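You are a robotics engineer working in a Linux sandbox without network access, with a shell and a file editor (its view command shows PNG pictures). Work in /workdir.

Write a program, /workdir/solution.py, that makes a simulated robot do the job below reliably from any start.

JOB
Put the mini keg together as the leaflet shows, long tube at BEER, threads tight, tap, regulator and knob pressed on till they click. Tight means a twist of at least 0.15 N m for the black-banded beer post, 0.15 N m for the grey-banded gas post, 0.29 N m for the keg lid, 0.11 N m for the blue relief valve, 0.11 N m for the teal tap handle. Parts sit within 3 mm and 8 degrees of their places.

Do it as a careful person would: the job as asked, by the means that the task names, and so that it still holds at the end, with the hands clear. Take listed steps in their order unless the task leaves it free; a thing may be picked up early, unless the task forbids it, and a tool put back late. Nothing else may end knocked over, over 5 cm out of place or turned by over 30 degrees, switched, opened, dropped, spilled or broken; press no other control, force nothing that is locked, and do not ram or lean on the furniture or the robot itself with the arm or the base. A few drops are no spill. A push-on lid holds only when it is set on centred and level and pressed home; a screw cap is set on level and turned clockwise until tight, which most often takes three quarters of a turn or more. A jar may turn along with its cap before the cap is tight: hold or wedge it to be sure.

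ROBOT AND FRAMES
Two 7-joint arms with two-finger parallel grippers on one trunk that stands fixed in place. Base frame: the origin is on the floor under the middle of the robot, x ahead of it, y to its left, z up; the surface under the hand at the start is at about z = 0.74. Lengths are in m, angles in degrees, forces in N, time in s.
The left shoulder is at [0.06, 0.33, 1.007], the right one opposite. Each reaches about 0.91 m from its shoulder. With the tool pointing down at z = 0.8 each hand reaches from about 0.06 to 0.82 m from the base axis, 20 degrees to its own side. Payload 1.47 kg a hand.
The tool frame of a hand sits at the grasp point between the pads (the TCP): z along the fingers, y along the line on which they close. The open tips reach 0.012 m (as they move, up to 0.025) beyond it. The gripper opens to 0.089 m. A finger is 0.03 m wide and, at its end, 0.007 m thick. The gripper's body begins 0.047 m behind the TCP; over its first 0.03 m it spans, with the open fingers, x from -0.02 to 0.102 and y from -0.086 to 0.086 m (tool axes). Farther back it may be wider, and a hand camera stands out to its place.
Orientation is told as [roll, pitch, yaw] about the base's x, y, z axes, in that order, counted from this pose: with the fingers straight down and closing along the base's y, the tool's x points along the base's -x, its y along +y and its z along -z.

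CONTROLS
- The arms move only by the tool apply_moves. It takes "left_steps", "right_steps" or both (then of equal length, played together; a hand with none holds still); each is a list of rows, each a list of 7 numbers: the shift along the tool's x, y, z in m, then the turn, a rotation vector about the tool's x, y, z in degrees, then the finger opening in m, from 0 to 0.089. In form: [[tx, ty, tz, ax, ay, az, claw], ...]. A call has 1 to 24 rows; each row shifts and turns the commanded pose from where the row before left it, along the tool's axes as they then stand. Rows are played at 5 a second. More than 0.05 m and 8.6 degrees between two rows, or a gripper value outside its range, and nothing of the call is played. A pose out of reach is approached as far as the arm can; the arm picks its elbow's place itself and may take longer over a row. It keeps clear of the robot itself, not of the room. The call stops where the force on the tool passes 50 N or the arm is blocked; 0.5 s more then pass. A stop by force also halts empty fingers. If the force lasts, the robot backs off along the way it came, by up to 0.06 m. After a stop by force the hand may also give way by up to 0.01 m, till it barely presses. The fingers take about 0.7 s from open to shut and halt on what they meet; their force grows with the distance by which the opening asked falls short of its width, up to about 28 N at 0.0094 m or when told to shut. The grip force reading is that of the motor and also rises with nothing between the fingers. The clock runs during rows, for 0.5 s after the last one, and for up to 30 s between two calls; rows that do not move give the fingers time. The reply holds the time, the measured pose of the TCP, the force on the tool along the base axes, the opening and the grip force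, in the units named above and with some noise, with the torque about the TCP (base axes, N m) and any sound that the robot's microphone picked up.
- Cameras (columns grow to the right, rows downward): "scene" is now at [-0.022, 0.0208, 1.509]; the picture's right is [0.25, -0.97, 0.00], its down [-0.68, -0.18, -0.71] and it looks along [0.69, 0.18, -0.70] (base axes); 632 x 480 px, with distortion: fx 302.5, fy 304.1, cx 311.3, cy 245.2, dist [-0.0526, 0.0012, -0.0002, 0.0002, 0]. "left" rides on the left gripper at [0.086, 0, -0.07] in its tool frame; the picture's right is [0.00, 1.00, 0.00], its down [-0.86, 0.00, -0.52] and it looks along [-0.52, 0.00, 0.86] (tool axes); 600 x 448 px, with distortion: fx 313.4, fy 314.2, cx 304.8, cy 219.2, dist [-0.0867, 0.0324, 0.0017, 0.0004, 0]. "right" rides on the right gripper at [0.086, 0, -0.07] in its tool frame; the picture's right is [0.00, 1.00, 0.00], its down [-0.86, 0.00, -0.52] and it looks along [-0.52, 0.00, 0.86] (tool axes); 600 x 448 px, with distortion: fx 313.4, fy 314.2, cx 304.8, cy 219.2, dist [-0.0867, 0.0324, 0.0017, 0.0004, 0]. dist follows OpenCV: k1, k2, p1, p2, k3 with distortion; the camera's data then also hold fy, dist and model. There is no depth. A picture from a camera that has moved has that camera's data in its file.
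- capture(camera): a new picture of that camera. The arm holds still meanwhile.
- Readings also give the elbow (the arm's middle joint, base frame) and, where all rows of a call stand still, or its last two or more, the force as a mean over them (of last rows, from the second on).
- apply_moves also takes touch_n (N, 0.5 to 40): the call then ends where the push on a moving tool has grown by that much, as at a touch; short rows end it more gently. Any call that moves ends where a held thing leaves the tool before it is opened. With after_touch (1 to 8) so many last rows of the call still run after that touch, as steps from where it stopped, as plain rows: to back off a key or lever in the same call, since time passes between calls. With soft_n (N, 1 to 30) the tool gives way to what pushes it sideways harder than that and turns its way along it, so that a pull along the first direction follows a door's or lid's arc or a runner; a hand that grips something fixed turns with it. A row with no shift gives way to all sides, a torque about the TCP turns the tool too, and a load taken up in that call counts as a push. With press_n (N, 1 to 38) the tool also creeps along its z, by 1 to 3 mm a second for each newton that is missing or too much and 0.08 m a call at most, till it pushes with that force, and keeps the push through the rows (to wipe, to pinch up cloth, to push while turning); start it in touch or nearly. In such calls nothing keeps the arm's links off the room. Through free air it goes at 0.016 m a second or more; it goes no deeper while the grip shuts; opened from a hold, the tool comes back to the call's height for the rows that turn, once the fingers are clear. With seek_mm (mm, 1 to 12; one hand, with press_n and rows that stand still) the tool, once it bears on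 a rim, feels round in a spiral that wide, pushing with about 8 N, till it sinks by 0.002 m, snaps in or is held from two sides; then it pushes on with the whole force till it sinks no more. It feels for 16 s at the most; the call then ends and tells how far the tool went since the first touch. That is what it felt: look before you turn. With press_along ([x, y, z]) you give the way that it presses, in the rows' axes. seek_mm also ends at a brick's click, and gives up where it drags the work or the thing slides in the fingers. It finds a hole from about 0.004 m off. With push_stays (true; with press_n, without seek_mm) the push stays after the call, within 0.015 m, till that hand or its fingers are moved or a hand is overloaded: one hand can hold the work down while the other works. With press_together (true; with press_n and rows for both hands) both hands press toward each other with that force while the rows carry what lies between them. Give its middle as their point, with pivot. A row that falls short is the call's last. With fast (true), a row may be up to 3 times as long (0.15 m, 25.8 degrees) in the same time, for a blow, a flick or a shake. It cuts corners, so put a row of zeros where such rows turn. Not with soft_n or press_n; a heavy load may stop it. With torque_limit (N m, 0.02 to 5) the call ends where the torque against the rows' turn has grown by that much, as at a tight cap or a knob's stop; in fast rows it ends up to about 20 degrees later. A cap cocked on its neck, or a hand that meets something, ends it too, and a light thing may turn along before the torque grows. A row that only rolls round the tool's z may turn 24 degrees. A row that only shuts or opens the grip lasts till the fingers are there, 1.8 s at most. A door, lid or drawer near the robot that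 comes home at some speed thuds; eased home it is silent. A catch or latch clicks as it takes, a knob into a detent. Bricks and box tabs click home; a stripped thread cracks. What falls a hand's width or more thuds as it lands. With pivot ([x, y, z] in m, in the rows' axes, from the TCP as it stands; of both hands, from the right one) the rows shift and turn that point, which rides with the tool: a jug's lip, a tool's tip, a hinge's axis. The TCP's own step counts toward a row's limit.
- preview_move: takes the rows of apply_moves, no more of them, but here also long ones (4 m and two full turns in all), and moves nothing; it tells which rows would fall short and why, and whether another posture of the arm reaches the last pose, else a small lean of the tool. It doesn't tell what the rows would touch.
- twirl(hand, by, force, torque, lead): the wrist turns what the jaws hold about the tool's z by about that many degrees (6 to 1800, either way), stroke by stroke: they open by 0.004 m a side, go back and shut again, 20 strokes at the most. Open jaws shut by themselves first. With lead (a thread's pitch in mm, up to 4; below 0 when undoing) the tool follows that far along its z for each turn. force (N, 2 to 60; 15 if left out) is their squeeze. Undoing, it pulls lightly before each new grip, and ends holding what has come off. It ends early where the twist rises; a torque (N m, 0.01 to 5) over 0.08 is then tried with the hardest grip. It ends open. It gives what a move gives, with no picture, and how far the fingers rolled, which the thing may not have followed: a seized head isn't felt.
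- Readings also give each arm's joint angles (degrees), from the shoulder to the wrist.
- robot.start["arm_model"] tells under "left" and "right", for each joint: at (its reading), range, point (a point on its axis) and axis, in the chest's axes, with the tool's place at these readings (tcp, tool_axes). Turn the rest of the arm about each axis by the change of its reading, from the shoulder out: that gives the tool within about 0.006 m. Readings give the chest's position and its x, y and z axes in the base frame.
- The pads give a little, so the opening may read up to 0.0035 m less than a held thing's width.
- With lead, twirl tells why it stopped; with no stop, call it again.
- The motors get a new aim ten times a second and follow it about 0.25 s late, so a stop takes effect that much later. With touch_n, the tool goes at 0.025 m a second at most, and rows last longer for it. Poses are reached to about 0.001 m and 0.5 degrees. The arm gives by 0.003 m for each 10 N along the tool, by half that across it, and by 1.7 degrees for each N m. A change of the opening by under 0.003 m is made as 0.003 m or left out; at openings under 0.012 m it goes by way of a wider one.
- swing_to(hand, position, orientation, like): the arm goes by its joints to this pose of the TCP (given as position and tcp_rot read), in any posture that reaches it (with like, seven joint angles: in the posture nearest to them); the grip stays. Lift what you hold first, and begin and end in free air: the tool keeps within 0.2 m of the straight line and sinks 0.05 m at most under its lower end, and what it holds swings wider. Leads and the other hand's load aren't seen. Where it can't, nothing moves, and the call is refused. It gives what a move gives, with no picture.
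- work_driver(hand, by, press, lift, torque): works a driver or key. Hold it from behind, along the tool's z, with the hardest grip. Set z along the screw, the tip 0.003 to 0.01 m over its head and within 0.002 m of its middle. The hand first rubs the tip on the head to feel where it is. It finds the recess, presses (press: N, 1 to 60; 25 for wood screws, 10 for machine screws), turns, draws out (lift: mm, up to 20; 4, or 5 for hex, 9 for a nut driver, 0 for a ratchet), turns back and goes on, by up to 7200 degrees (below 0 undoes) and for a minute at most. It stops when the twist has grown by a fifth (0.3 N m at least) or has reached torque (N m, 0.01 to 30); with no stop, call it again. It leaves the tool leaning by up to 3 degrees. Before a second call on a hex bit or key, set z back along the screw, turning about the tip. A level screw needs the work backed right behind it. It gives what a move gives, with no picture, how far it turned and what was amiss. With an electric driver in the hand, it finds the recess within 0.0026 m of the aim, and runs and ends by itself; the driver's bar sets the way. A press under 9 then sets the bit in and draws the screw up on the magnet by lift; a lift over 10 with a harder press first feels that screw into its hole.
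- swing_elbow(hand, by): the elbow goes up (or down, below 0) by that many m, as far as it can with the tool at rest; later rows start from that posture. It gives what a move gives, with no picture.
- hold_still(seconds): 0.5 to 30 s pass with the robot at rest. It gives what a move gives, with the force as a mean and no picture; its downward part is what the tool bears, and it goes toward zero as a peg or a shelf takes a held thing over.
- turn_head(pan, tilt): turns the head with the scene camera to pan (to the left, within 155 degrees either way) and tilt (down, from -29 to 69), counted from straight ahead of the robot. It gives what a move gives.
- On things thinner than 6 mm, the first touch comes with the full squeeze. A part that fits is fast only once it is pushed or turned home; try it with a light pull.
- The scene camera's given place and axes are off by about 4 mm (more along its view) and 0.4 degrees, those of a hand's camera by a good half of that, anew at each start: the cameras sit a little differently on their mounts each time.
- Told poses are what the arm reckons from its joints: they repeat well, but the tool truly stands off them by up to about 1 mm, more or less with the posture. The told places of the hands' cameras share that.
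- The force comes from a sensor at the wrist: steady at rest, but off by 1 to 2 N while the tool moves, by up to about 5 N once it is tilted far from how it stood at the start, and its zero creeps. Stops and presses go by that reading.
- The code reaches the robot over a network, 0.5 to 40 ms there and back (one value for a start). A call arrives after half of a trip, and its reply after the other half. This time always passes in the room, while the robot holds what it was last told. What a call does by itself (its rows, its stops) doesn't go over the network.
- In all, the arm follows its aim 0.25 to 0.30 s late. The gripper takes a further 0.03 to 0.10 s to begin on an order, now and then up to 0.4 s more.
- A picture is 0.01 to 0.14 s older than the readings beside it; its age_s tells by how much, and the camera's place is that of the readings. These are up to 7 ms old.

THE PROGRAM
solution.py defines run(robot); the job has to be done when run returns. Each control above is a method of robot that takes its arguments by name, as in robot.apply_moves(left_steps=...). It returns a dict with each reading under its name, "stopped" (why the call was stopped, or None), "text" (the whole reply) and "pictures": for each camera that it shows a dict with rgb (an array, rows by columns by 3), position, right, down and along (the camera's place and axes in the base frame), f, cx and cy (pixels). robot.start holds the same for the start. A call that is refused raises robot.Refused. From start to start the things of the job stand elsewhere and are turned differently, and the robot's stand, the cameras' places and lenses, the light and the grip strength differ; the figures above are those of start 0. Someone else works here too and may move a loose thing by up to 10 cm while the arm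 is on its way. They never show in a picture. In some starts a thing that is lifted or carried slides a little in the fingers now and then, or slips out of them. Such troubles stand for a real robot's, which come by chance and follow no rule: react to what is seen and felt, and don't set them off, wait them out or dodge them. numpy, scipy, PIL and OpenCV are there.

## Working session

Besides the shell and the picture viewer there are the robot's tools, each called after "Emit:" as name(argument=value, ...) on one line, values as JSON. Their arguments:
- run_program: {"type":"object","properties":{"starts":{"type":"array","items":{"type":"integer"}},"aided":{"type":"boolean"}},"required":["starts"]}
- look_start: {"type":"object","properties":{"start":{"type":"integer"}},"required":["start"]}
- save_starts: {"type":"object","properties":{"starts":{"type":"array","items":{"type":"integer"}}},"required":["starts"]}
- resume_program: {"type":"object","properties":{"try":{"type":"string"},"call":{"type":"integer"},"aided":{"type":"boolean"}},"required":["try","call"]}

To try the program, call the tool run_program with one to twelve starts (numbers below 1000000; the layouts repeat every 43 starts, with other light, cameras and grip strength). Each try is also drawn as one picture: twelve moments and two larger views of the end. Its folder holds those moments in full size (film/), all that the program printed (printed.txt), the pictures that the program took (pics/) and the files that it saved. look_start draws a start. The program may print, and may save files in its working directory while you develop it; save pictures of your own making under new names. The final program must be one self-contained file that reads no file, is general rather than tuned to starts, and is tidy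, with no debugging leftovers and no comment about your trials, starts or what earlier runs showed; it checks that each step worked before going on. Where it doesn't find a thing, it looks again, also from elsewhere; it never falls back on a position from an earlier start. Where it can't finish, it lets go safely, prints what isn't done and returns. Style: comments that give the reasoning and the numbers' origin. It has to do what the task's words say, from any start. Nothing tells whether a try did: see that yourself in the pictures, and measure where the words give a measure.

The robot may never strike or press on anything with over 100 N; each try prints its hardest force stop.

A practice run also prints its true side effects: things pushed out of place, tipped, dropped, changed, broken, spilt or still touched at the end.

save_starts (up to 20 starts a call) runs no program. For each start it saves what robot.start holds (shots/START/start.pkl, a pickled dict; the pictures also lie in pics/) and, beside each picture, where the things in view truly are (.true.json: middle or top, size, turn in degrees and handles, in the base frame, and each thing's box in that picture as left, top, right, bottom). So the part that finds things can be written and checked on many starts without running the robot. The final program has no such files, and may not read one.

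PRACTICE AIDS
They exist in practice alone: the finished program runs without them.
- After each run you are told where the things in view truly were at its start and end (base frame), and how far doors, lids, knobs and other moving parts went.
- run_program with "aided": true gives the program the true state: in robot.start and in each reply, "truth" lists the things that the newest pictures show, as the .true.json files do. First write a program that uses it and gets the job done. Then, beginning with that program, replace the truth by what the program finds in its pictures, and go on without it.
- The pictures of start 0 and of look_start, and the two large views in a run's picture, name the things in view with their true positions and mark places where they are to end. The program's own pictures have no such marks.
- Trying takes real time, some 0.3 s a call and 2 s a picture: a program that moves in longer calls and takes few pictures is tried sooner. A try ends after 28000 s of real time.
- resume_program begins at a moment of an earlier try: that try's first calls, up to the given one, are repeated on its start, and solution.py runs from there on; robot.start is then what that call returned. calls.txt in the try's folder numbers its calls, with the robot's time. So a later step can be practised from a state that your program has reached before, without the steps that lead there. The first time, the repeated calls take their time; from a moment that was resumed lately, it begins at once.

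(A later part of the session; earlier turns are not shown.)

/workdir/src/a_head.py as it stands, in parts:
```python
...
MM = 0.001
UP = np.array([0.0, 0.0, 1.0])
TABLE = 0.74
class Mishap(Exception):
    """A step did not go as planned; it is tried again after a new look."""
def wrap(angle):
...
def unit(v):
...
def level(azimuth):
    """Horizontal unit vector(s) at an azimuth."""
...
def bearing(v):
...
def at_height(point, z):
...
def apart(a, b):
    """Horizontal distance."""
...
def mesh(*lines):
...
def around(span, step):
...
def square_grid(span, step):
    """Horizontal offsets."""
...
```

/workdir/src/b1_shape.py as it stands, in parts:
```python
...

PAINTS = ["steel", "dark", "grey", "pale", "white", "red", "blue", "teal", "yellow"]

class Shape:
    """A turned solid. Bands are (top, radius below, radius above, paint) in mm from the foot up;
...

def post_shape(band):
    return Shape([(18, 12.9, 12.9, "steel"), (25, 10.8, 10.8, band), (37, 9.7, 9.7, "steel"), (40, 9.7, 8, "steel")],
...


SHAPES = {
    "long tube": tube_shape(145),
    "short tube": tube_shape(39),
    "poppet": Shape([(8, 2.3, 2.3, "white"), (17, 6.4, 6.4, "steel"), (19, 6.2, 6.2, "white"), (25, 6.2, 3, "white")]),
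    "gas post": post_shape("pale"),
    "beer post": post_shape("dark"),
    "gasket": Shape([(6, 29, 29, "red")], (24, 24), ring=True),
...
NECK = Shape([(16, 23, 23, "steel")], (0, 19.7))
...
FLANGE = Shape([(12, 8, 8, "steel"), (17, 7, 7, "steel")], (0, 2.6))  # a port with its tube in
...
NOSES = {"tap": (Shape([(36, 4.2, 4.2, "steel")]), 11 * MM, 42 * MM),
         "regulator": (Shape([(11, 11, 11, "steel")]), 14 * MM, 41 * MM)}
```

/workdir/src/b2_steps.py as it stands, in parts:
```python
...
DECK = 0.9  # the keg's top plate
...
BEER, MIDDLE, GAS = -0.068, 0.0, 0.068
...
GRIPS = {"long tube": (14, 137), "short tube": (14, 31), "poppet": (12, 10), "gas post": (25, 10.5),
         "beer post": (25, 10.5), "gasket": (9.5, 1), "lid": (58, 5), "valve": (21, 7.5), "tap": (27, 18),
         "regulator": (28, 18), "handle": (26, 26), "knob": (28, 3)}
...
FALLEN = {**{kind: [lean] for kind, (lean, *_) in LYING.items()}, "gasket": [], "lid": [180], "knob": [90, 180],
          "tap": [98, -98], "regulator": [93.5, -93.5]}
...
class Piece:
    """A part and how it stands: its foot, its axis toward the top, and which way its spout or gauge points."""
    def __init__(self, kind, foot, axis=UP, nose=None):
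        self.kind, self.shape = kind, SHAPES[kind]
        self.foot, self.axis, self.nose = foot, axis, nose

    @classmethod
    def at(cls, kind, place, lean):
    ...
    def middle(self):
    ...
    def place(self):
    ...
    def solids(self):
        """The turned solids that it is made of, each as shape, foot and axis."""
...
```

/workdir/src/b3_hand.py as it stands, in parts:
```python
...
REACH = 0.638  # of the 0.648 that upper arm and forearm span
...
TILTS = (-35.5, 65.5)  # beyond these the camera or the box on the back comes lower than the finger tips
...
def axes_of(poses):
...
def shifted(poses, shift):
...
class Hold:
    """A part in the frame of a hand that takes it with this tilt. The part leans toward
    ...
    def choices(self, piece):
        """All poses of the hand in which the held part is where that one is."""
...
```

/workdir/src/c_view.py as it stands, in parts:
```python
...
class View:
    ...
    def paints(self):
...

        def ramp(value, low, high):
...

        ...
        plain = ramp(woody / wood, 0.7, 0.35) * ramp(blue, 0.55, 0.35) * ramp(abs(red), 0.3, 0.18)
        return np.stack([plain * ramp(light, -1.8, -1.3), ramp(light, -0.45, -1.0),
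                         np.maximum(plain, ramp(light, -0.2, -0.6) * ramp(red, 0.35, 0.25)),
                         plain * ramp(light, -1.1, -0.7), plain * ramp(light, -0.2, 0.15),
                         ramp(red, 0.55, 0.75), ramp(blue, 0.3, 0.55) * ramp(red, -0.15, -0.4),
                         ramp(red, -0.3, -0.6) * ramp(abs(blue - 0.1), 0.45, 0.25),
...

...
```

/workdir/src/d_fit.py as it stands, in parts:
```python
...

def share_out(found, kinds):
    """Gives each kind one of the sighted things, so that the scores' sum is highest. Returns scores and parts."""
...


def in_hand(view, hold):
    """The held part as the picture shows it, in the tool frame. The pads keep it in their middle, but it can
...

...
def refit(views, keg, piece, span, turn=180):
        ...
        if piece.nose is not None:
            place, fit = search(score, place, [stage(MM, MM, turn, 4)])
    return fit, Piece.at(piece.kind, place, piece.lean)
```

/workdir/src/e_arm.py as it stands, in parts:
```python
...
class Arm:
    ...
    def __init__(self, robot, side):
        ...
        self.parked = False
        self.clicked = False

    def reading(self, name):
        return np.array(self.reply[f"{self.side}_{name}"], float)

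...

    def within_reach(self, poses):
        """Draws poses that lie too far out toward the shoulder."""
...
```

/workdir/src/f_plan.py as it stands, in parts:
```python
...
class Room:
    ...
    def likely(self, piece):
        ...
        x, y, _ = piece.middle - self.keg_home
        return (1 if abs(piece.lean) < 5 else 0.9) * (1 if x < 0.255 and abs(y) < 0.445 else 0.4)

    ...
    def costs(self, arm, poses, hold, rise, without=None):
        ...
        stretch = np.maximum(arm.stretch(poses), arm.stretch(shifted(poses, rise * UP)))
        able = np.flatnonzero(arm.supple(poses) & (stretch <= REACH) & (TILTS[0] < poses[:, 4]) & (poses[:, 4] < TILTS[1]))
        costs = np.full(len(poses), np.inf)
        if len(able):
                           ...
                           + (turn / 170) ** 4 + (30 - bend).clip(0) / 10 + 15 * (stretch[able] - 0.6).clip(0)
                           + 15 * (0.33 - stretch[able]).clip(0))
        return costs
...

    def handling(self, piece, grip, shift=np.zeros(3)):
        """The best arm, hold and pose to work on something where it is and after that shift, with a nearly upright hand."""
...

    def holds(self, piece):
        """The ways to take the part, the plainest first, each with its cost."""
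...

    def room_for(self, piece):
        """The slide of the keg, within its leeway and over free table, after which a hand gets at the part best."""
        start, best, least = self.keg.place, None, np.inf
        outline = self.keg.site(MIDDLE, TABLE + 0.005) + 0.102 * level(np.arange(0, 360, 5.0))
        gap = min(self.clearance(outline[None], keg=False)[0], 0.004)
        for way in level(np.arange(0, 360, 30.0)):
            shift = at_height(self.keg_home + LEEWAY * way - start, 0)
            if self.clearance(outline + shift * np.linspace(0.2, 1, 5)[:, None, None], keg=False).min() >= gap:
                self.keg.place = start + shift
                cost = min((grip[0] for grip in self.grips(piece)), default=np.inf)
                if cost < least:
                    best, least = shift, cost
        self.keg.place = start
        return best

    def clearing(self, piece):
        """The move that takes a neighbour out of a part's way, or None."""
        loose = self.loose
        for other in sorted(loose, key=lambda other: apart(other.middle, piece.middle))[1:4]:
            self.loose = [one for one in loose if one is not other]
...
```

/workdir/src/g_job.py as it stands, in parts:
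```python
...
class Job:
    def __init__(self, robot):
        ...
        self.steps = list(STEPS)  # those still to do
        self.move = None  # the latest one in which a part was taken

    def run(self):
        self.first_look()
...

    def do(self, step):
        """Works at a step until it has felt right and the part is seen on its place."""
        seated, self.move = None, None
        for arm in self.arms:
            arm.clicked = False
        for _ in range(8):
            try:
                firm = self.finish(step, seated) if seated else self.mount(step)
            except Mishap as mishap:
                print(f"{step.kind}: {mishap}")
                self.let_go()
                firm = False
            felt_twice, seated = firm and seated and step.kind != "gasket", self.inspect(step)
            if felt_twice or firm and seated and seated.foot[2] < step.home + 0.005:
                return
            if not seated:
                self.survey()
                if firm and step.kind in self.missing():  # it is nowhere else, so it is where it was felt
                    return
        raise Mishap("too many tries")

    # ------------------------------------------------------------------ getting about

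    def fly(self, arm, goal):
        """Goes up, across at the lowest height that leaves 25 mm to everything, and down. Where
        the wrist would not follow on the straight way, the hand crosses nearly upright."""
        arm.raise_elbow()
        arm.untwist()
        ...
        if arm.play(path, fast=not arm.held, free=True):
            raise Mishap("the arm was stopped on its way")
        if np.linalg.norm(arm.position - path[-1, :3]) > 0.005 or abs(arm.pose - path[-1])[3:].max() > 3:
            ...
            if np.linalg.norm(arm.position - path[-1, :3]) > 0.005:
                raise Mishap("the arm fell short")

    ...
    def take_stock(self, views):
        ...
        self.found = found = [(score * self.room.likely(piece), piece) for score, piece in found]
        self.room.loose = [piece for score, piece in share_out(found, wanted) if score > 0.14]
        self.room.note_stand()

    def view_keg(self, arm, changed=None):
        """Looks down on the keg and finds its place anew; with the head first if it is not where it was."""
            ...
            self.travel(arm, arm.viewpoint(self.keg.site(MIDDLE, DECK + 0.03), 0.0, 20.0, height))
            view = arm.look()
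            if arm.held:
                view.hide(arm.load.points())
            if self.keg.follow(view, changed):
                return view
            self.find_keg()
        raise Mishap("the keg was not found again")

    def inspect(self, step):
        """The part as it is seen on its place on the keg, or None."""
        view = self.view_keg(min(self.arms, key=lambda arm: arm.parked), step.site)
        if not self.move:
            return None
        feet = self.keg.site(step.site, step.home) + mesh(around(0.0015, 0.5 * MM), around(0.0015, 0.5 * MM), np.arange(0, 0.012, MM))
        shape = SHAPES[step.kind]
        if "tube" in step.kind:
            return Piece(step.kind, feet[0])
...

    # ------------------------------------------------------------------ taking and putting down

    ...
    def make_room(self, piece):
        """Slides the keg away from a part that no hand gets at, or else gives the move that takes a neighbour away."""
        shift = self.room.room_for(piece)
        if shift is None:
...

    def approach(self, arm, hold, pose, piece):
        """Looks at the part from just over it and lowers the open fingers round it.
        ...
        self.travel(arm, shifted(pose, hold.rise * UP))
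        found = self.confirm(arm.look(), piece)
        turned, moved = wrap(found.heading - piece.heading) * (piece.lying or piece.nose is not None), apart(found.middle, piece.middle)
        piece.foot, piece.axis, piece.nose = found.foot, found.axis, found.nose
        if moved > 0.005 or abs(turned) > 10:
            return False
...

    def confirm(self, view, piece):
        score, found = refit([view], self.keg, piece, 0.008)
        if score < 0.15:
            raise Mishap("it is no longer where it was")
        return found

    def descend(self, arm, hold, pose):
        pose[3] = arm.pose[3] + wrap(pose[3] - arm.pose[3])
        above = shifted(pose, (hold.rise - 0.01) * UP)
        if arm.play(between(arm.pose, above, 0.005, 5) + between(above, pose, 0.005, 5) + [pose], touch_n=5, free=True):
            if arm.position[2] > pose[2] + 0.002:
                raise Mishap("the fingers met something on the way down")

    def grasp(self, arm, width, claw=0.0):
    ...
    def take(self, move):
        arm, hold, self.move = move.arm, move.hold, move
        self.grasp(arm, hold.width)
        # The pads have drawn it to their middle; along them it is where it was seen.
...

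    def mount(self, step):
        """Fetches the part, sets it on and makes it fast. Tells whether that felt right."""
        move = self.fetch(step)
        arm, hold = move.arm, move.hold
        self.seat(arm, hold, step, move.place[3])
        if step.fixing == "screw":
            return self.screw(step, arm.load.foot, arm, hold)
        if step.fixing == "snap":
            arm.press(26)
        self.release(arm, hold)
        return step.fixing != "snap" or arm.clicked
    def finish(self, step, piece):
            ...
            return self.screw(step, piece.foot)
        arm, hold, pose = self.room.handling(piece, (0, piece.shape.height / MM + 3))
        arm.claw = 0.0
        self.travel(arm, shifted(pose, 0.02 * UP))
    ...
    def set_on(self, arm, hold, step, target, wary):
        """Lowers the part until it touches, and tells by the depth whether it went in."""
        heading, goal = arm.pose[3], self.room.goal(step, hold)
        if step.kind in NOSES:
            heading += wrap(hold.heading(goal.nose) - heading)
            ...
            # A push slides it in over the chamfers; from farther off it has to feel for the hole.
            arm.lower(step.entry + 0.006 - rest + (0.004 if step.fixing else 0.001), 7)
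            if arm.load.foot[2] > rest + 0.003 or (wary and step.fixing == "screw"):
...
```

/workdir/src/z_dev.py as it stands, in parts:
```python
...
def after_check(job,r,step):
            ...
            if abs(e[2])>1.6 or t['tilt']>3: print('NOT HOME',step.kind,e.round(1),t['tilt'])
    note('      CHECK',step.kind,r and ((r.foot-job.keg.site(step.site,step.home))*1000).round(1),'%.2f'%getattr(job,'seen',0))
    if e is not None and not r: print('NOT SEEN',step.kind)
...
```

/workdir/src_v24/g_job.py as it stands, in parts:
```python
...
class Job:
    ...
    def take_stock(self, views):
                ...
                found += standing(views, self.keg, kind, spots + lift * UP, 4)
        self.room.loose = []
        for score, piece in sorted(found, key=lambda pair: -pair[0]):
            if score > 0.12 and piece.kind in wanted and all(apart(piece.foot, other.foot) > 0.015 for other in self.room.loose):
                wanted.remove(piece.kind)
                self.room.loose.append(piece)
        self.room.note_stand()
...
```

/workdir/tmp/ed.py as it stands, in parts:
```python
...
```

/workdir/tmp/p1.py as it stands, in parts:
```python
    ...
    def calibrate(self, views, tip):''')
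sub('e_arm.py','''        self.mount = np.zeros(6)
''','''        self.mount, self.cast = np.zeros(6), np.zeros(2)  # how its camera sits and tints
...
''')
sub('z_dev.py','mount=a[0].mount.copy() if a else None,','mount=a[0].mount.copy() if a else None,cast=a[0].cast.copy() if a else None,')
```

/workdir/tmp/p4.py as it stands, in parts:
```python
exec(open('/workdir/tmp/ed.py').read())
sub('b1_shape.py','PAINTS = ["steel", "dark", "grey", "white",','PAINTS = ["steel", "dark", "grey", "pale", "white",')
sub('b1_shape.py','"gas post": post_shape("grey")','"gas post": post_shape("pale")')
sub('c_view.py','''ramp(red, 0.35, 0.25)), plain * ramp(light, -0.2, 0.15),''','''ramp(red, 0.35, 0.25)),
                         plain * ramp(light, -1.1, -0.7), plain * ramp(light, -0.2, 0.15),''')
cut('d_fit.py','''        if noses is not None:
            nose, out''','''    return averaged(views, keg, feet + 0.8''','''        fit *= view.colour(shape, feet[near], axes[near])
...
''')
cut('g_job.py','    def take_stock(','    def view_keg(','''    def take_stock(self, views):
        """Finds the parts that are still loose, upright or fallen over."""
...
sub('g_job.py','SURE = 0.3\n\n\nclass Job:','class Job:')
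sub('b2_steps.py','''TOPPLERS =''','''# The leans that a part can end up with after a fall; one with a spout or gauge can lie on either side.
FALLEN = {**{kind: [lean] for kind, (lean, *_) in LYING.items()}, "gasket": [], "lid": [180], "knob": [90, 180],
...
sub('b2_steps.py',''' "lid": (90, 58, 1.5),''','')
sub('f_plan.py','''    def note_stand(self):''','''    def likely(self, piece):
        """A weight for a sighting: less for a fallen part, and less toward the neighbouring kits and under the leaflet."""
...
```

```bash
cd /workdir; cat > tmp/p5.py <<'E'
exec(open('/workdir/tmp/ed.py').read())
sub('b1_shape.py','"grey", "pale", "white",','"grey", "pale", "band", "white",')
cut('b1_shape.py','def post_shape','SHAPES = {','''POST = Shape([(18, 12.9, 12.9, "steel"), (25, 10.8, 10.8, "band"), (37, 9.7, 9.7, "steel"), (40, 9.7, 8, "steel")], (7, 3))
''')
sub('b1_shape.py','post_shape("pale")','POST'); sub('b1_shape.py','post_shape("dark")','POST')
cut('c_view.py','        return np.stack([plain * ramp(light, -1.8','                         ramp(red, 0.55','''        dark, pale = ramp(light, -0.45, -1.0), plain * ramp(light, -1.1, -0.7)
        return np.stack([plain * ramp(light, -1.8, -1.3), dark, np.maximum(plain, ramp(light, -0.2, -0.6) * ramp(red, 0.35, 0.25)),
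                         pale, np.maximum(pale, dark), plain * ramp(light, -0.2, 0.15),
''')
sub('d_fit.py','def share_out(','''def pallor(views, keg, post):
    """How much of a post's band looks pale. The grey one is as dark as the black one on its shaded side, but over
    all sides it gives 0.25 or more from afar and 0.65 from close by, where the black one stays under 0.2."""
    def measure(view, _):
        foot, _ = locate(view, POST, post.foot, 1.4 * MM, post.axis)
        _, frames, _ = next(view.frames(POST, foot[None], post.axis[None], True))
        band = np.vstack([0.011 * level(around(100, 10)) + z * UP for z in (0.021, 0.024)])
        return view.sample(view.paints[PAINTS.index("pale")], view.project(foot + band @ frames[0])[None]).mean()
    return averaged(views, keg, post.middle[None], measure)[0]


def share_out(''')
sub('g_job.py','''        self.room.note_stand()

    def view_keg''','''        if "gas post" in wanted:
            posts = sorted(((pallor(views, self.keg, piece), piece) for piece in self.room.loose if piece.shape is POST), key=lambda pair: pair[0])
            for (pale, piece), kind in zip(posts, ("beer post", "gas post")):
                piece.kind = "gas post" if len(posts) == 1 and pale > 0.2 else kind
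        self.room.note_stand()

    def view_keg''')
cut('g_job.py','    def confirm(','    def descend(','''    def confirm(self, view, piece):
        """The part as a close picture shows it. From afar a stubby one looks much the same upright and fallen."""
        score, found = refit([view], self.keg, piece, 0.008, 12)
        if piece.kind in ("valve", "knob", "lid") and apart(piece.foot, self.keg.place) > 0.1:
            for lean in (0, *FALLEN[piece.kind]):
                for other, otherwise in sightings([view], self.keg, piece.kind, piece.place[:3] + square_grid(0.004, 0.004), lean):
                    if other > 1.15 * score:
                        score, found = other, otherwise
        if score < 0.12:
            raise Mishap("it is no longer where it was")
        return found

''')
sub('f_plan.py','''        return (1 if abs(piece.lean) < 5 else 0.9) *''','''        fallen = 0.6 if piece.kind == "long tube" else 0.9  # any straight edge looks somewhat like that tube
        return (1 if abs(piece.lean) < 5 else fallen) *''')
E
python3 tmp/p5.py
cat > tmp/t40.py <<'E'
exec(open('/workdir/tmp/dev.py').read())
rows=[];ims=[]
def boxmid(q): return q.middle+(0 if q.nose is None else q.nose*{'tap':0.016,'regulator':0.0045}[q.kind])
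for run in sum([runs(a) for a in sys.argv[1:]],[]):
    ps=load(run); C=cal(run,ps)
    for p in ps:
        if not p['tag'].startswith('approach'): continue
        v=hv(p,C); j=Job.__new__(Job); j.keg=keg=keg_at(p)
        ts=[t for t in p['truth'] if t['name'] in NAMES and t['tilt']<5]
        if not ts: continue
        t=min(ts,key=lambda t:np.linalg.norm(np.array(t['centre'])-v.hand[0]))
        if np.linalg.norm(np.array(t['centre'])-v.hand[0])>0.14 or apart(np.array(t['centre']),v.hand[0])>0.03: continue
        kind=NAMES[t['name']]; f=truefoot(t); nose=level(t['yaw']-90.+6) if kind in NOSES else None
        q0=Piece(kind,f+[0.003,-0.002,0],UP,nose); s,_=refit([v],keg,q0,0.008,12)
        try: q=j.confirm(v,q0)
        except Mishap: q=q0
        e=apart(q.foot,f)*1000; de=0 if nose is None else wrap(bearing(q.nose)-t['yaw']+90)
        rows.append((kind,s,e,de))
        if s<0.18 or e>2.5 or abs(de)>5 or not q.upright:
            print(run,p['no'],kind,'s %.2f err %.1f nose %.0f lean %.0f'%(s,e,de,q.lean))
            ims.append(overlay(v,list(q.solids()),v.project(q.middle),70,280,run+' '+p['no']))
for k in SHAPES:
    r=np.array([x[1:] for x in rows if x[0]==k])
    if len(r): print(k,len(r),'score min %.2f med %.2f'%(r[:,0].min(),np.median(r[:,0])),'err med %.1f max %.1f'%(np.median(r[:,1]),r[:,1].max()),r[:,2].round() if k in NOSES else '')
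if ims: sheet(ims[:20],5)
E
python3 tmp/t40.py '02[456]_*' > tmp/o2 & OMP_NUM_THREADS=1 timeout 570 python3 - <<'E' > tmp/o1
import sys; sys.argv=['x']
exec(open('/workdir/tmp/t42.py').read().split("if __name__")[0])
for run in runs('02[46]_*'):
    ps=load(run); C=cal(run,ps); S=[p for p in ps if p['cam']!='scene'][:14]
    j=job_for(run,ps,C,S); vs=[hv(p,C) for p in S]; t0=time.time(); j.take_stock(vs); out=[]
    for t in alltruth(S):
        kind=NAMES[t['name']]; m=[q for q in j.room.loose if q.kind==kind and np.linalg.norm(boxmid(q)-t['centre'])<0.007 and abs(abs(q.lean)-t['tilt'])<25]
        if not m: out.append('MISSED '+kind)
        elif kind in NOSES: out.append('%s %.0f'%(kind,wrap(bearing(m[0].nose)-t['yaw']+90)))
    print(run,'%.0fs'%(time.time()-t0),out,flush=True)
E
wait; cat tmp/o1 tmp/o2
```

```text
024_start11 22s ['tap 1', 'regulator 7']
024_start2 26s ['tap 1', 'regulator -2']
024_start21 26s ['tap 0', 'regulator 0']
024_start26 21s ['tap -2', 'regulator -1']
024_start27 21s ['tap 0', 'regulator 2']
024_start5 25s ['tap 0', 'regulator 2']
024_start6 25s ['tap 0', 'regulator -1']
024_start9 22s ['tap 5', 'regulator -1']
026_start13 27s ['tap 3', 'regulator -1']
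026_start19 23s ['tap 2', 'regulator -1']
026_start25 63s ['tap -1', 'regulator -4']
026_start3 30s ['regulator -2', 'tap -1']
024_start11 066 gas post s 0.46 err 2.8 nose 0 lean 0
026_start3 023 lid s 0.18 err 1.1 nose 0 lean 0
long tube 8 score min 0.42 med 0.44 err med 1.4 max 1.7 
short tube 8 score min 0.31 med 0.35 err med 0.9 max 2.3 
poppet 16 score min 0.42 med 0.52 err med 1.1 max 2.2 
gas post 22 score min 0.34 med 0.45 err med 0.9 max 2.8 
beer post 13 score min 0.19 med 0.34 err med 0.6 max 1.6 
gasket 14 score min 0.52 med 0.57 err med 0.9 max 1.3 
lid 16 score min 0.18 med 0.51 err med 0.7 max 1.5 
valve 12 score min 0.54 med 0.57 err med 0.8 max 1.2 
tap 10 score min 0.23 med 0.32 err med 0.9 max 2.3 [ 2. -2. -2. -2.  2. -2. -2. -2. -2. -2.]
regulator 14 score min 0.26 med 0.36 err med 1.1 max 1.7 [-2. -2.  2. -2. -2. -2.  2. -2. -2.  2. -2.  2.  2. -2.]
handle 6 score min 0.51 med 0.55 err med 1.7 max 2.4 
knob 6 score min 0.55 med 0.60 err med 0.5 max 2.2 
```

```bash
cd /workdir; python3 - <<'E'
exec(open('/workdir/tmp/ed.py').read())
sub('d_fit.py','''[stage(MM, MM, turn, 4)])''','''[stage(MM, MM, turn, 4), stage(0, 1, 3, 1)])''')
E
cat runs/024_start*/log.txt | grep " pic " | awk '{print $4}' | sort | uniq -c; grep -h "NOT HOME\|TRUE" runs/024_start*/log.txt | grep -v "^ *TRUE" | head -30; grep -h -A1 "TRUE" runs/024_start2/log.txt | cut -c1-150 | head -30
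```

```text
     88 approach
     55 check
      8 find_keg
     48 first_look
     95 sight
    304 sweep
!! NOT HOME gasket [-2.1 -1.7 -3. ]
!! NOT HOME gasket [ 1.6 -1.2 -5. ]
!! NOT HOME gasket [ 0.1  2.7 -3. ]
!! NOT HOME poppet [-0.1 -0.8 -5. ]
!! NOT HOME gasket [-3.8  3.1 -4. ]
```

```bash
cd /workdir; cat > tmp/t49.py <<'E'
exec(open('/workdir/tmp/dev.py').read())
ims=[]
for run in runs('024_*'):
    ps=load(run); C=cal(run,ps)
    for p in ps:
        if p['tag'].startswith('check gasket'):
            v=hv(p,C); keg=keg_at(p); t=[t for t in p['truth'] if NAMES.get(t['name'])=='gasket'][0]
            print(run,p['no'],t,keg.place)
            ims.append(overlay(v,[],v.project(keg.site(0,0.905)),75,300,run+' '+p['no']+' tilt %d'%t['tilt']))
sheet(ims,4)
E
python3 tmp/t49.py;  cat runs/024_start*/log.txt | grep " pic .*check" | awk '{print $5,$6}' | sort | uniq -c
```

```text
024_start2 044 {'name': 'lid gasket', 'centre': [0.651, -0.055, 0.911], 'size': [0.058, 0.058, 0.006], 'yaw': -119.0, 'tilt': 17, 'foot_top_z': [0.897, 0.926]} [ 0.6531 -0.0533  0.1051]
024_start26 037 {'name': 'lid gasket', 'centre': [0.651, -0.001, 0.903], 'size': [0.058, 0.058, 0.006], 'yaw': 158.0, 'tilt': 0, 'foot_top_z': [0.9, 0.906]} [ 0.6497  0.0018 -0.0059]
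024_start27 037 {'name': 'lid gasket', 'centre': [0.551, 0.004, 0.913], 'size': [0.058, 0.058, 0.006], 'yaw': 35.0, 'tilt': 21, 'foot_top_z': [0.895, 0.931]} [ 0.5494  0.0052 -0.2382]
024_start5 042 {'name': 'lid gasket', 'centre': [0.552, -0.054, 0.914], 'size': [0.058, 0.058, 0.006], 'yaw': 9.0, 'tilt': 23, 'foot_top_z': [0.897, 0.931]} [ 0.5519 -0.0567  0.0832]
024_start6 042 {'name': 'lid gasket', 'centre': [0.55, -0.001, 0.903], 'size': [0.058, 0.058, 0.006], 'yaw': -70.0, 'tilt': 0, 'foot_top_z': [0.9, 0.906]} [ 0.5513 -0.0009  0.4407]
024_start9 044 {'name': 'lid gasket', 'centre': [0.647, -0.102, 0.916], 'size': [0.058, 0.058, 0.006], 'yaw': 77.0, 'tilt': 27, 'foot_top_z': [0.896, 0.936]} [ 0.6508 -0.1051 -0.1352]
      5 beer post
      6 gas post
      6 gasket 
      4 lid 
      7 long tube
     16 poppet 
      8 short tube
      3 valve 
```

View /workdir/tmp/a.png

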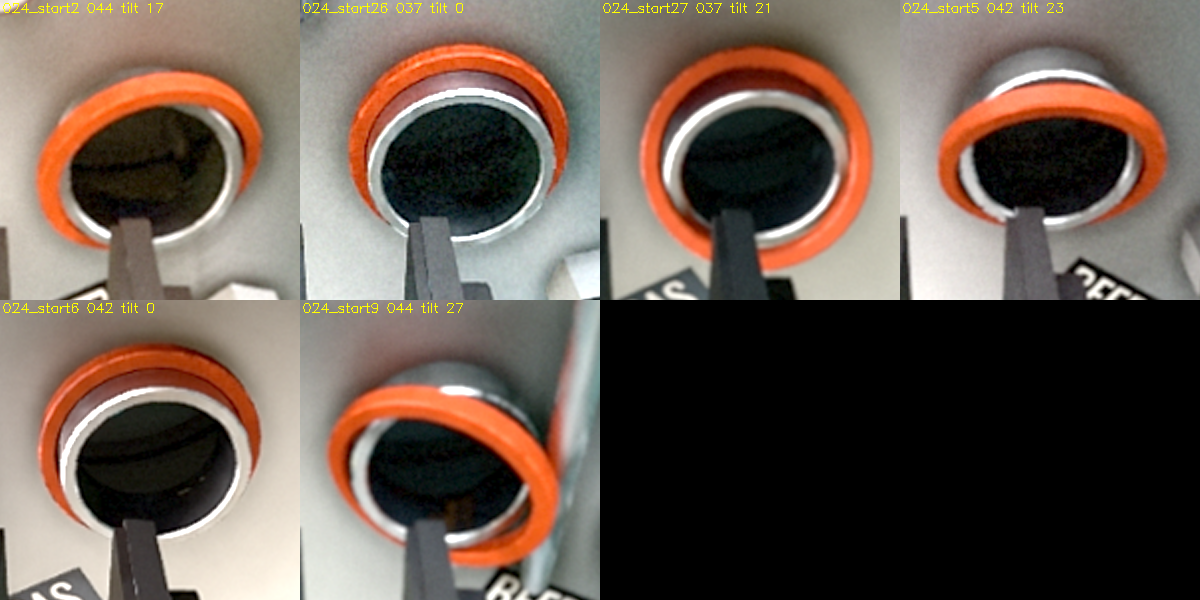

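```bash
cd /workdir; cat > tmp/p6.py <<'E'
exec(open('/workdir/tmp/ed.py').read())
# gasket: deeper engagement
sub('b2_steps.py','"gasket": (9.5, 1)','"gasket": (9.5, 2.5)')
sub('g_job.py','''rest + (0.004 if step.fixing else 0.001), 7)''','''rest + (0.004 if step.fixing or step.kind == "gasket" else 0.001), 7)''')
# do loop
cut('g_job.py','    def do(self, step):','    # ------------------------------------------------------------------ getting about','''    def do(self, step):
        """Works at a step until it has felt right and the part is seen on its place."""
        seated, self.offered = None, False
        for arm in self.arms:
            arm.clicked = False
        for _ in range(10):
            try:
                firm = self.finish(step, seated) if seated else self.mount(step)
            except Mishap as mishap:
                print(f"{step.kind}: {mishap}")
                self.let_go()
                firm = False
            again, seated = seated is not None, self.inspect(step)
            if firm and seated and (seated.foot[2] < step.home + 0.004 or again and step.fixing):
                return
            if not seated or again and not firm:
                self.survey()
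                if step.kind not in self.missing() and not (firm and self.doubtful(step)):
                    seated = None
                elif firm:  # it is nowhere else, so it is where it was felt
                    return
        raise Mishap("too many tries")

    def doubtful(self, step):
        return all(piece.score < 0.25 for piece in self.room.loose if piece.kind == step.kind)

''')
sub('g_job.py','''        self.move = None  # the latest one in which a part was taken
''','''        self.move = None  # the latest one in which a part was taken
        self.offered = False  # whether the part that is due has been lowered onto its place
''')
sub('g_job.py','''        heading, goal = arm.pose[3], self.room.goal(step, hold)
''','''        heading, goal, self.offered = arm.pose[3], self.room.goal(step, hold), True
''')
sub('g_job.py','''        arm, hold, self.move = move.arm, move.hold, move
''','''        arm, hold, self.move, self.offered = move.arm, move.hold, move, False
''')
sub('b2_steps.py','''        self.foot, self.axis, self.nose = foot, axis, nose
''','''        self.foot, self.axis, self.nose = foot, axis, nose
        self.score = 1.0  # how well it was seen
''')
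sub('g_job.py','''        self.room.loose = [piece for score, piece in share_out(found, wanted) if score > 0.14]
''','''        self.room.loose = []
        for score, piece in share_out(found, wanted):
            piece.score = score
            self.room.loose += [piece] * int(score > 0.14)
''')
cut('g_job.py','    def inspect(self, step):','    # ------------------------------------------------------------------ taking and','''    def inspect(self, step):
        """The part as it is seen on its place on the keg, or None."""
        view = self.view_keg(min(self.arms, key=lambda arm: arm.parked), step.site)
        if not self.offered:
            return None
        return gasket_on(view, self.keg, step) if step.kind == "gasket" else part_on(view, self.keg, step)

''')
sub('d_fit.py','def in_hand(','''def part_on(view, keg, step):
    """The part as it stands on its place, or None. It has to show in outline and paint, and better than what it covers."""
    below, height = keg.tops[step.site]
    shape, home = (FLANGE, DECK) if "tube" in step.kind else (SHAPES[step.kind], step.home)
    offsets = mesh(around(1.5 * MM, 0.5 * MM), around(1.5 * MM, 0.5 * MM), np.arange(0, 0.012, MM))
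    feet = keg.site(step.site, home) + offsets
    fits = view.match(shape, feet, UP, True)[0] - 10 * offsets[:, 2] - 30 * apart(offsets, np.zeros(3))
    foot = feet[fits.argmax()]
    covered = locate(view, below, keg.site(step.site, height), MM)[1] if below.radius < shape.radius + 1.5 * MM else 0
    keg.seen = (fits.max(), view.colour(shape, foot[None], UP)[0], covered)
    if fits.max() * view.colour(shape, foot[None], UP)[0] < 0.1 or fits.max() < covered:
        return None
    return Piece(step.kind, foot + (step.home - home) * UP)


def gasket_on(view, keg, step):
    """The gasket round the neck, or None. Where it hangs, its high side covers the neck's rim; it is then
    given as it would lie level on that rim, with its axis leaning away from that side."""
    out, red = level(np.arange(0, 360, 5.0)), view.paints[PAINTS.index("red")]
    flat, rim = (view.sample(red, view.project(keg.site(MIDDLE, z) + radius * out)[None])[0]
                 for radius, z in ((0.0265, step.home + 0.006), (0.021, step.entry)))
    keg.seen = (flat.mean(), rim.mean())
    if rim.mean() < 0.06:
        return Piece(step.kind, keg.site(MIDDLE, step.home)) if flat.mean() > 0.5 else None
    high = unit(rim @ out)
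    return Piece(step.kind, keg.site(MIDDLE, step.entry) - 0.004 * high, unit(UP - 0.4 * high))


def in_hand(''')
sub('g_job.py','''        if step.fixing == "screw":
            return self.screw(step, piece.foot)
''','''        if step.fixing == "screw":
            return self.screw(step, piece.foot)
        if step.kind == "gasket":
            return piece.foot[2] < step.entry or self.mount(step, self.unhook(piece))
''')
sub('g_job.py','''    def mount(self, step):
        """Fetches the part, sets it on and makes it fast. Tells whether that felt right."""
        move = self.fetch(step)
''','''    def unhook(self, gasket):
        """Takes a gasket that hangs on the neck by its high side, which levels it."""
        hold = Hold("gasket", 0, (GRIPS["gasket"][0], 1))
        poses = hold.poses(gasket.foot, np.array([bearing(-gasket.axis) - 90]))
        arm = max(self.arms, key=lambda arm: (arm.supple(poses)[0] and arm.stretch(poses)[0] < REACH, not arm.parked))
        arm.claw = hold.opening + 0.004
        self.travel(arm, shifted(poses[0], hold.rise * UP))
        self.descend(arm, hold, poses[0])
        self.room.loose.append(Piece("gasket", gasket.foot))
        move = Move(0, arm, hold, self.room.loose[-1], poses[0], None, poses[0])
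        self.take(move)
        return move

    def mount(self, step, move=None):
        """Fetches the part unless it is in hand, sets it on and makes it fast. Tells whether that felt right."""
        move = move or self.fetch(step)
''')
sub('z_dev.py',"'%.2f'%getattr(job,'seen',0))","np.round(getattr(job.keg,'seen',0),2))")
# keg slide
cut('f_plan.py','    def handling(self','    def holds(self','''    def handling(self, piece, grip, shift=None):
        """The cost, arm, hold and pose to work on something with a nearly upright hand. One that is
        to be shifted is taken with the fingers closing along the shift: so they keep it from tipping."""
        options = []
        for arm in self.arms:
            for hold in (Hold(piece.kind, tilt, grip) for tilt in (0, 5, 10, 20)):
                poses = hold.choices(piece) if shift is None else hold.poses(piece.foot, bearing(shift) + np.array([-90, 90]))
                costs = self.costs(arm, poses, hold, hold.rise)
                if shift is not None:
                    costs[arm.stretch(shifted(poses, shift + hold.rise * UP)) > REACH] = np.inf
                options.append((costs.min() + hold.tilt / 4 + 0.5 * arm.parked, arm, hold, poses[costs.argmin()]))
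        return min(options, key=lambda option: option[0])

''')
cut('f_plan.py','    def room_for(self','    def clearing(self','''    def room_for(self, piece):
        """The slide of the keg, within its leeway and over free table, after which a hand gets at the
        part best; with the arm, hold and pose that take the keg by its neck or lid. None if none helps."""
        start, best, least = self.keg.place, None, np.inf
        neck, width = Piece("lid", self.keg.site(MIDDLE, DECK)), 2 * (NECK if self.keg.tops[MIDDLE][0] is NECK else SHAPES["lid"]).radius
        outline = self.keg.site(MIDDLE, TABLE + 0.005) + 0.102 * level(np.arange(0, 360, 5.0))
        gap = min(self.clearance(outline[None], keg=False)[0], 0.004)
        for way in level(np.arange(0, 360, 30.0)):
            shift = at_height(self.keg_home + LEEWAY * way - start, 0)
            if np.linalg.norm(shift) > 0.008 and self.clearance(outline + shift * np.linspace(0.2, 1, 5)[:, None, None], keg=False).min() >= gap:
                cost, *handling = self.handling(neck, (width / MM, 8), shift)
                self.keg.place = start + shift
                cost = cost / 4 + min((grip[0] for grip in self.grips(piece)), default=np.inf)
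                self.keg.place = start
                if cost < least:
                    best, least = (shift, *handling), cost
        return best

''')
cut('g_job.py','        shift = self.room.room_for(piece)','    def approach(','''        slide = self.room.room_for(piece)
        if not slide:
            move = self.room.clearing(piece)
            if not move:
                raise Mishap("no hand gets at it")
            return move
        shift, arm, hold, pose = slide
        arm.claw = hold.opening
        self.travel(arm, shifted(pose, hold.rise * UP))
        self.descend(arm, hold, pose)
        self.grasp(arm, hold.width)
        # The hand takes some 10 N of the keg's weight. It lags behind its aim under that load, which is made up for.
        start, goal = arm.position, arm.position + shift
        arm.line(shifted(arm.pose, 0.006 * UP), 0.002)
        for _ in range(2):
            arm.line(shifted(arm.pose, at_height(goal - arm.position, 0)), 0.004, settle=1)
            if arm.position[2] > start[2] + 0.006:  # it tips
                break
        self.keg.place = self.keg.place + at_height(arm.position - start, 0)
        arm.line(np.append(at_height(arm.position, start[2]), arm.pose[3:]), 0.002, settle=1)
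        self.release(arm, hold)
        self.view_keg(arm)
        return None

''')
sub('g_job.py','''        arm, hold, pose = self.room.handling(piece, (0, piece.shape.height / MM + 3))
''','''        cost, arm, hold, pose = self.room.handling(piece, (0, piece.shape.height / MM + 3))
        if np.isinf(cost):
            raise Mishap("there is no room to press on it")
''')
# planner guards
sub('e_arm.py','''        self.clicked = False

''','''        self.clicked = False
        self.misses = np.zeros((0, 5))  # poses that it did not get to

''')
sub('e_arm.py','''    def within_reach(self''','''    def crossing(self, poses):
        """How far the wrist is over on the other side, or too close before the trunk; there the elbow folds over."""
        wrist = poses[..., :3] - 0.247 * axes_of(poses)[..., 2]
        across = -self.sign * wrist[..., 1]
        return np.maximum(across - 0.1, np.minimum(0.32 - wrist[..., 0], across + 0.25))

    def within_reach(self''')
sub('f_plan.py','''        able = np.flatnonzero(arm.supple(poses) & (stretch <= REACH) & (TILTS[0] < poses[:, 4]) & (poses[:, 4] < TILTS[1]))
''','''        missed = (abs(wrap(poses[:, None] - arm.misses)) < [0.03, 0.03, 0.12, 25, 8]).all(2).any(1)
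        able = np.flatnonzero(arm.supple(poses) & (stretch <= REACH) & (arm.crossing(poses) < 0.09) & ~missed
                              & (TILTS[0] < poses[:, 4]) & (poses[:, 4] < TILTS[1]))
''')
sub('f_plan.py','''+ 15 * (0.33 - stretch[able]).clip(0))''','''+ 15 * (0.33 - stretch[able]).clip(0) + 15 * arm.crossing(poses[able]).clip(0))''')
sub('g_job.py','''                raise Mishap("the arm fell short")''','''                arm.misses = np.vstack([arm.misses, goal])
                raise Mishap("the arm fell short")''')
sub('g_job.py','''            raise Mishap("the arm was stopped on its way")''','''            arm.misses = np.vstack([arm.misses, goal])
            raise Mishap("the arm was stopped on its way")''')
# band check at the pick
sub('g_job.py','''        found = self.confirm(arm.look(), piece)
''','''        view = arm.look()
        found = self.confirm(view, piece)
        if piece.kind == "gas post" and piece in self.room.loose and self.mistaken(view, found):
            for other in self.room.loose:
                if other.shape is POST:
                    other.kind = "beer post" if other is piece else "gas post"
            return False
''')
sub('g_job.py','''        if moved > 0.005 or abs(turned) > 10:''','''        if moved > 0.005 or abs(turned) > 10 or abs(found.axis @ before) < 0.9 or found.axis @ before < 0:''')
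sub('g_job.py','''        piece.foot, piece.axis, piece.nose = found.foot, found.axis, found.nose
''','''        before, piece.foot, piece.axis, piece.nose = piece.axis, found.foot, found.axis, found.nose
''')
sub('g_job.py',' or abs(found.axis @ before) < 0.9 or found.axis @ before < 0:',' or found.axis @ before < 0.9:')
sub('g_job.py','''    def descend(''','''    def mistaken(self, view, post):
        """Whether a close picture shows the band from the side, and black."""
        return abs(unit(view.position - post.middle) @ post.axis) < 0.9 and pallor([view], self.keg, post) < 0.25

    def descend(''')
E
python3 tmp/p6.py; sh tmp/build.sh dev True; cat tmp/t36.py
```

```text
2020 solution.py
exec(open('/workdir/tmp/dev.py').read())
sys.path.insert(0,'tmp'); from lay import things
class R: pass
def scene(st):
    T=things(st); k=[t for t in T if t['name']=='mini keg']
    r=R(); r.start=pickle.load(open('shots/%d/start.pkl'%st,'rb')); arms=[Arm(r,'right'),Arm(r,'left')]
    room=Room(arms); room.keg.place=np.array([*k[0]['centre'][:2],0.]); room.fence()
    f=room.leaflet.fit([View(r.start['pictures']['scene'])],room.keg.place+[0.215,0,0],0.064,12)
    for t in T:
        if t['name'] in NAMES:
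            n=NAMES[t['name']]
            if not t['tilt']: room.loose.append(Piece(n,truefoot(t),UP,level(t['yaw']-90.) if n in NOSES else None))
    if st==21: room.loose.append(Piece('gas post',np.array([0.704,0.096,0.74]))); room.leaflet.place=np.array([0.7642,0.11,0.5])
    room.note_stand(); return room,f
def show(m): return '%s%.0f/%.1f'%(m.arm.side[0],m.hold.tilt,m.cost)+('p' if m.hold.width<0.009 else '')+('*' if m.goal.foot[2]<0.77 else '')
if __name__=='__main__':
  for st in map(int,sys.argv[1:]):
    room,f=scene(st); out=[]; t0=time.time()
    for step in STEPS:
        c=[p for p in room.loose if p.kind==step.kind]
        if c:
            m=room.plan(c[0],step)
            if not m:
                s=room.room_for(c[0]); out.append('!!%s %s shift %s'%(step.kind,(c[0].foot-room.keg.site(0,0))[:2],s))
                if s is not None: room.keg.place=room.keg.place+s; m=room.plan(c[0],step); out.append(show(m) if m else "NONE")
            elif m.cost>6 or m.goal.foot[2]<0.77: out.append(step.kind+':'+show(m))
            room.loose.remove(c[0])
        else: out.append('(no %s)'%step.kind)
        if step.kind!='gasket': room.keg.tops[step.site]=(FLANGE,DECK) if 'tube' in step.kind else (SHAPES[step.kind],step.home)
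    print(st,'L%.2f%s'%(f,(room.leaflet.place-room.keg_home*[1,1,0]).round(3)),room.keg_home[:2],'%.0fs'%(time.time()-t0),' '.join(out))
```

```bash
cd /workdir; ls; wc -l src/*.py; cat tmp/build.sh; ls runs | tail -12
```

```text
pics
runs
shots
solution.py
src
src_v24
start0
tmp
    62 src/a_head.py
   141 src/b1_shape.py
   111 src/b2_steps.py
   123 src/b3_hand.py
   130 src/c_view.py
   324 src/d_fit.py
   219 src/e_arm.py
   236 src/f_plan.py
   517 src/g_job.py
   156 src/z_dev.py
  2019 total
#!/bin/sh
# usage: build.sh final | dev [True|False]
cd /workdir
if [ "$1" = final ]; then cat src/[a-y]*.py > solution.py; else (cat src/[a-z]*.py; echo "CHEAT=${2:-False}"; [ -n "$3" ] && cat $3) > solution.py; fi
python3 -c "import ast;ast.parse(open('solution.py').read())" && wc -l solution.py
024_start27
024_start5
024_start6
024_start9
025_start13
025_start19
025_start25
025_start3
026_start13
026_start19
026_start25
026_start3
```

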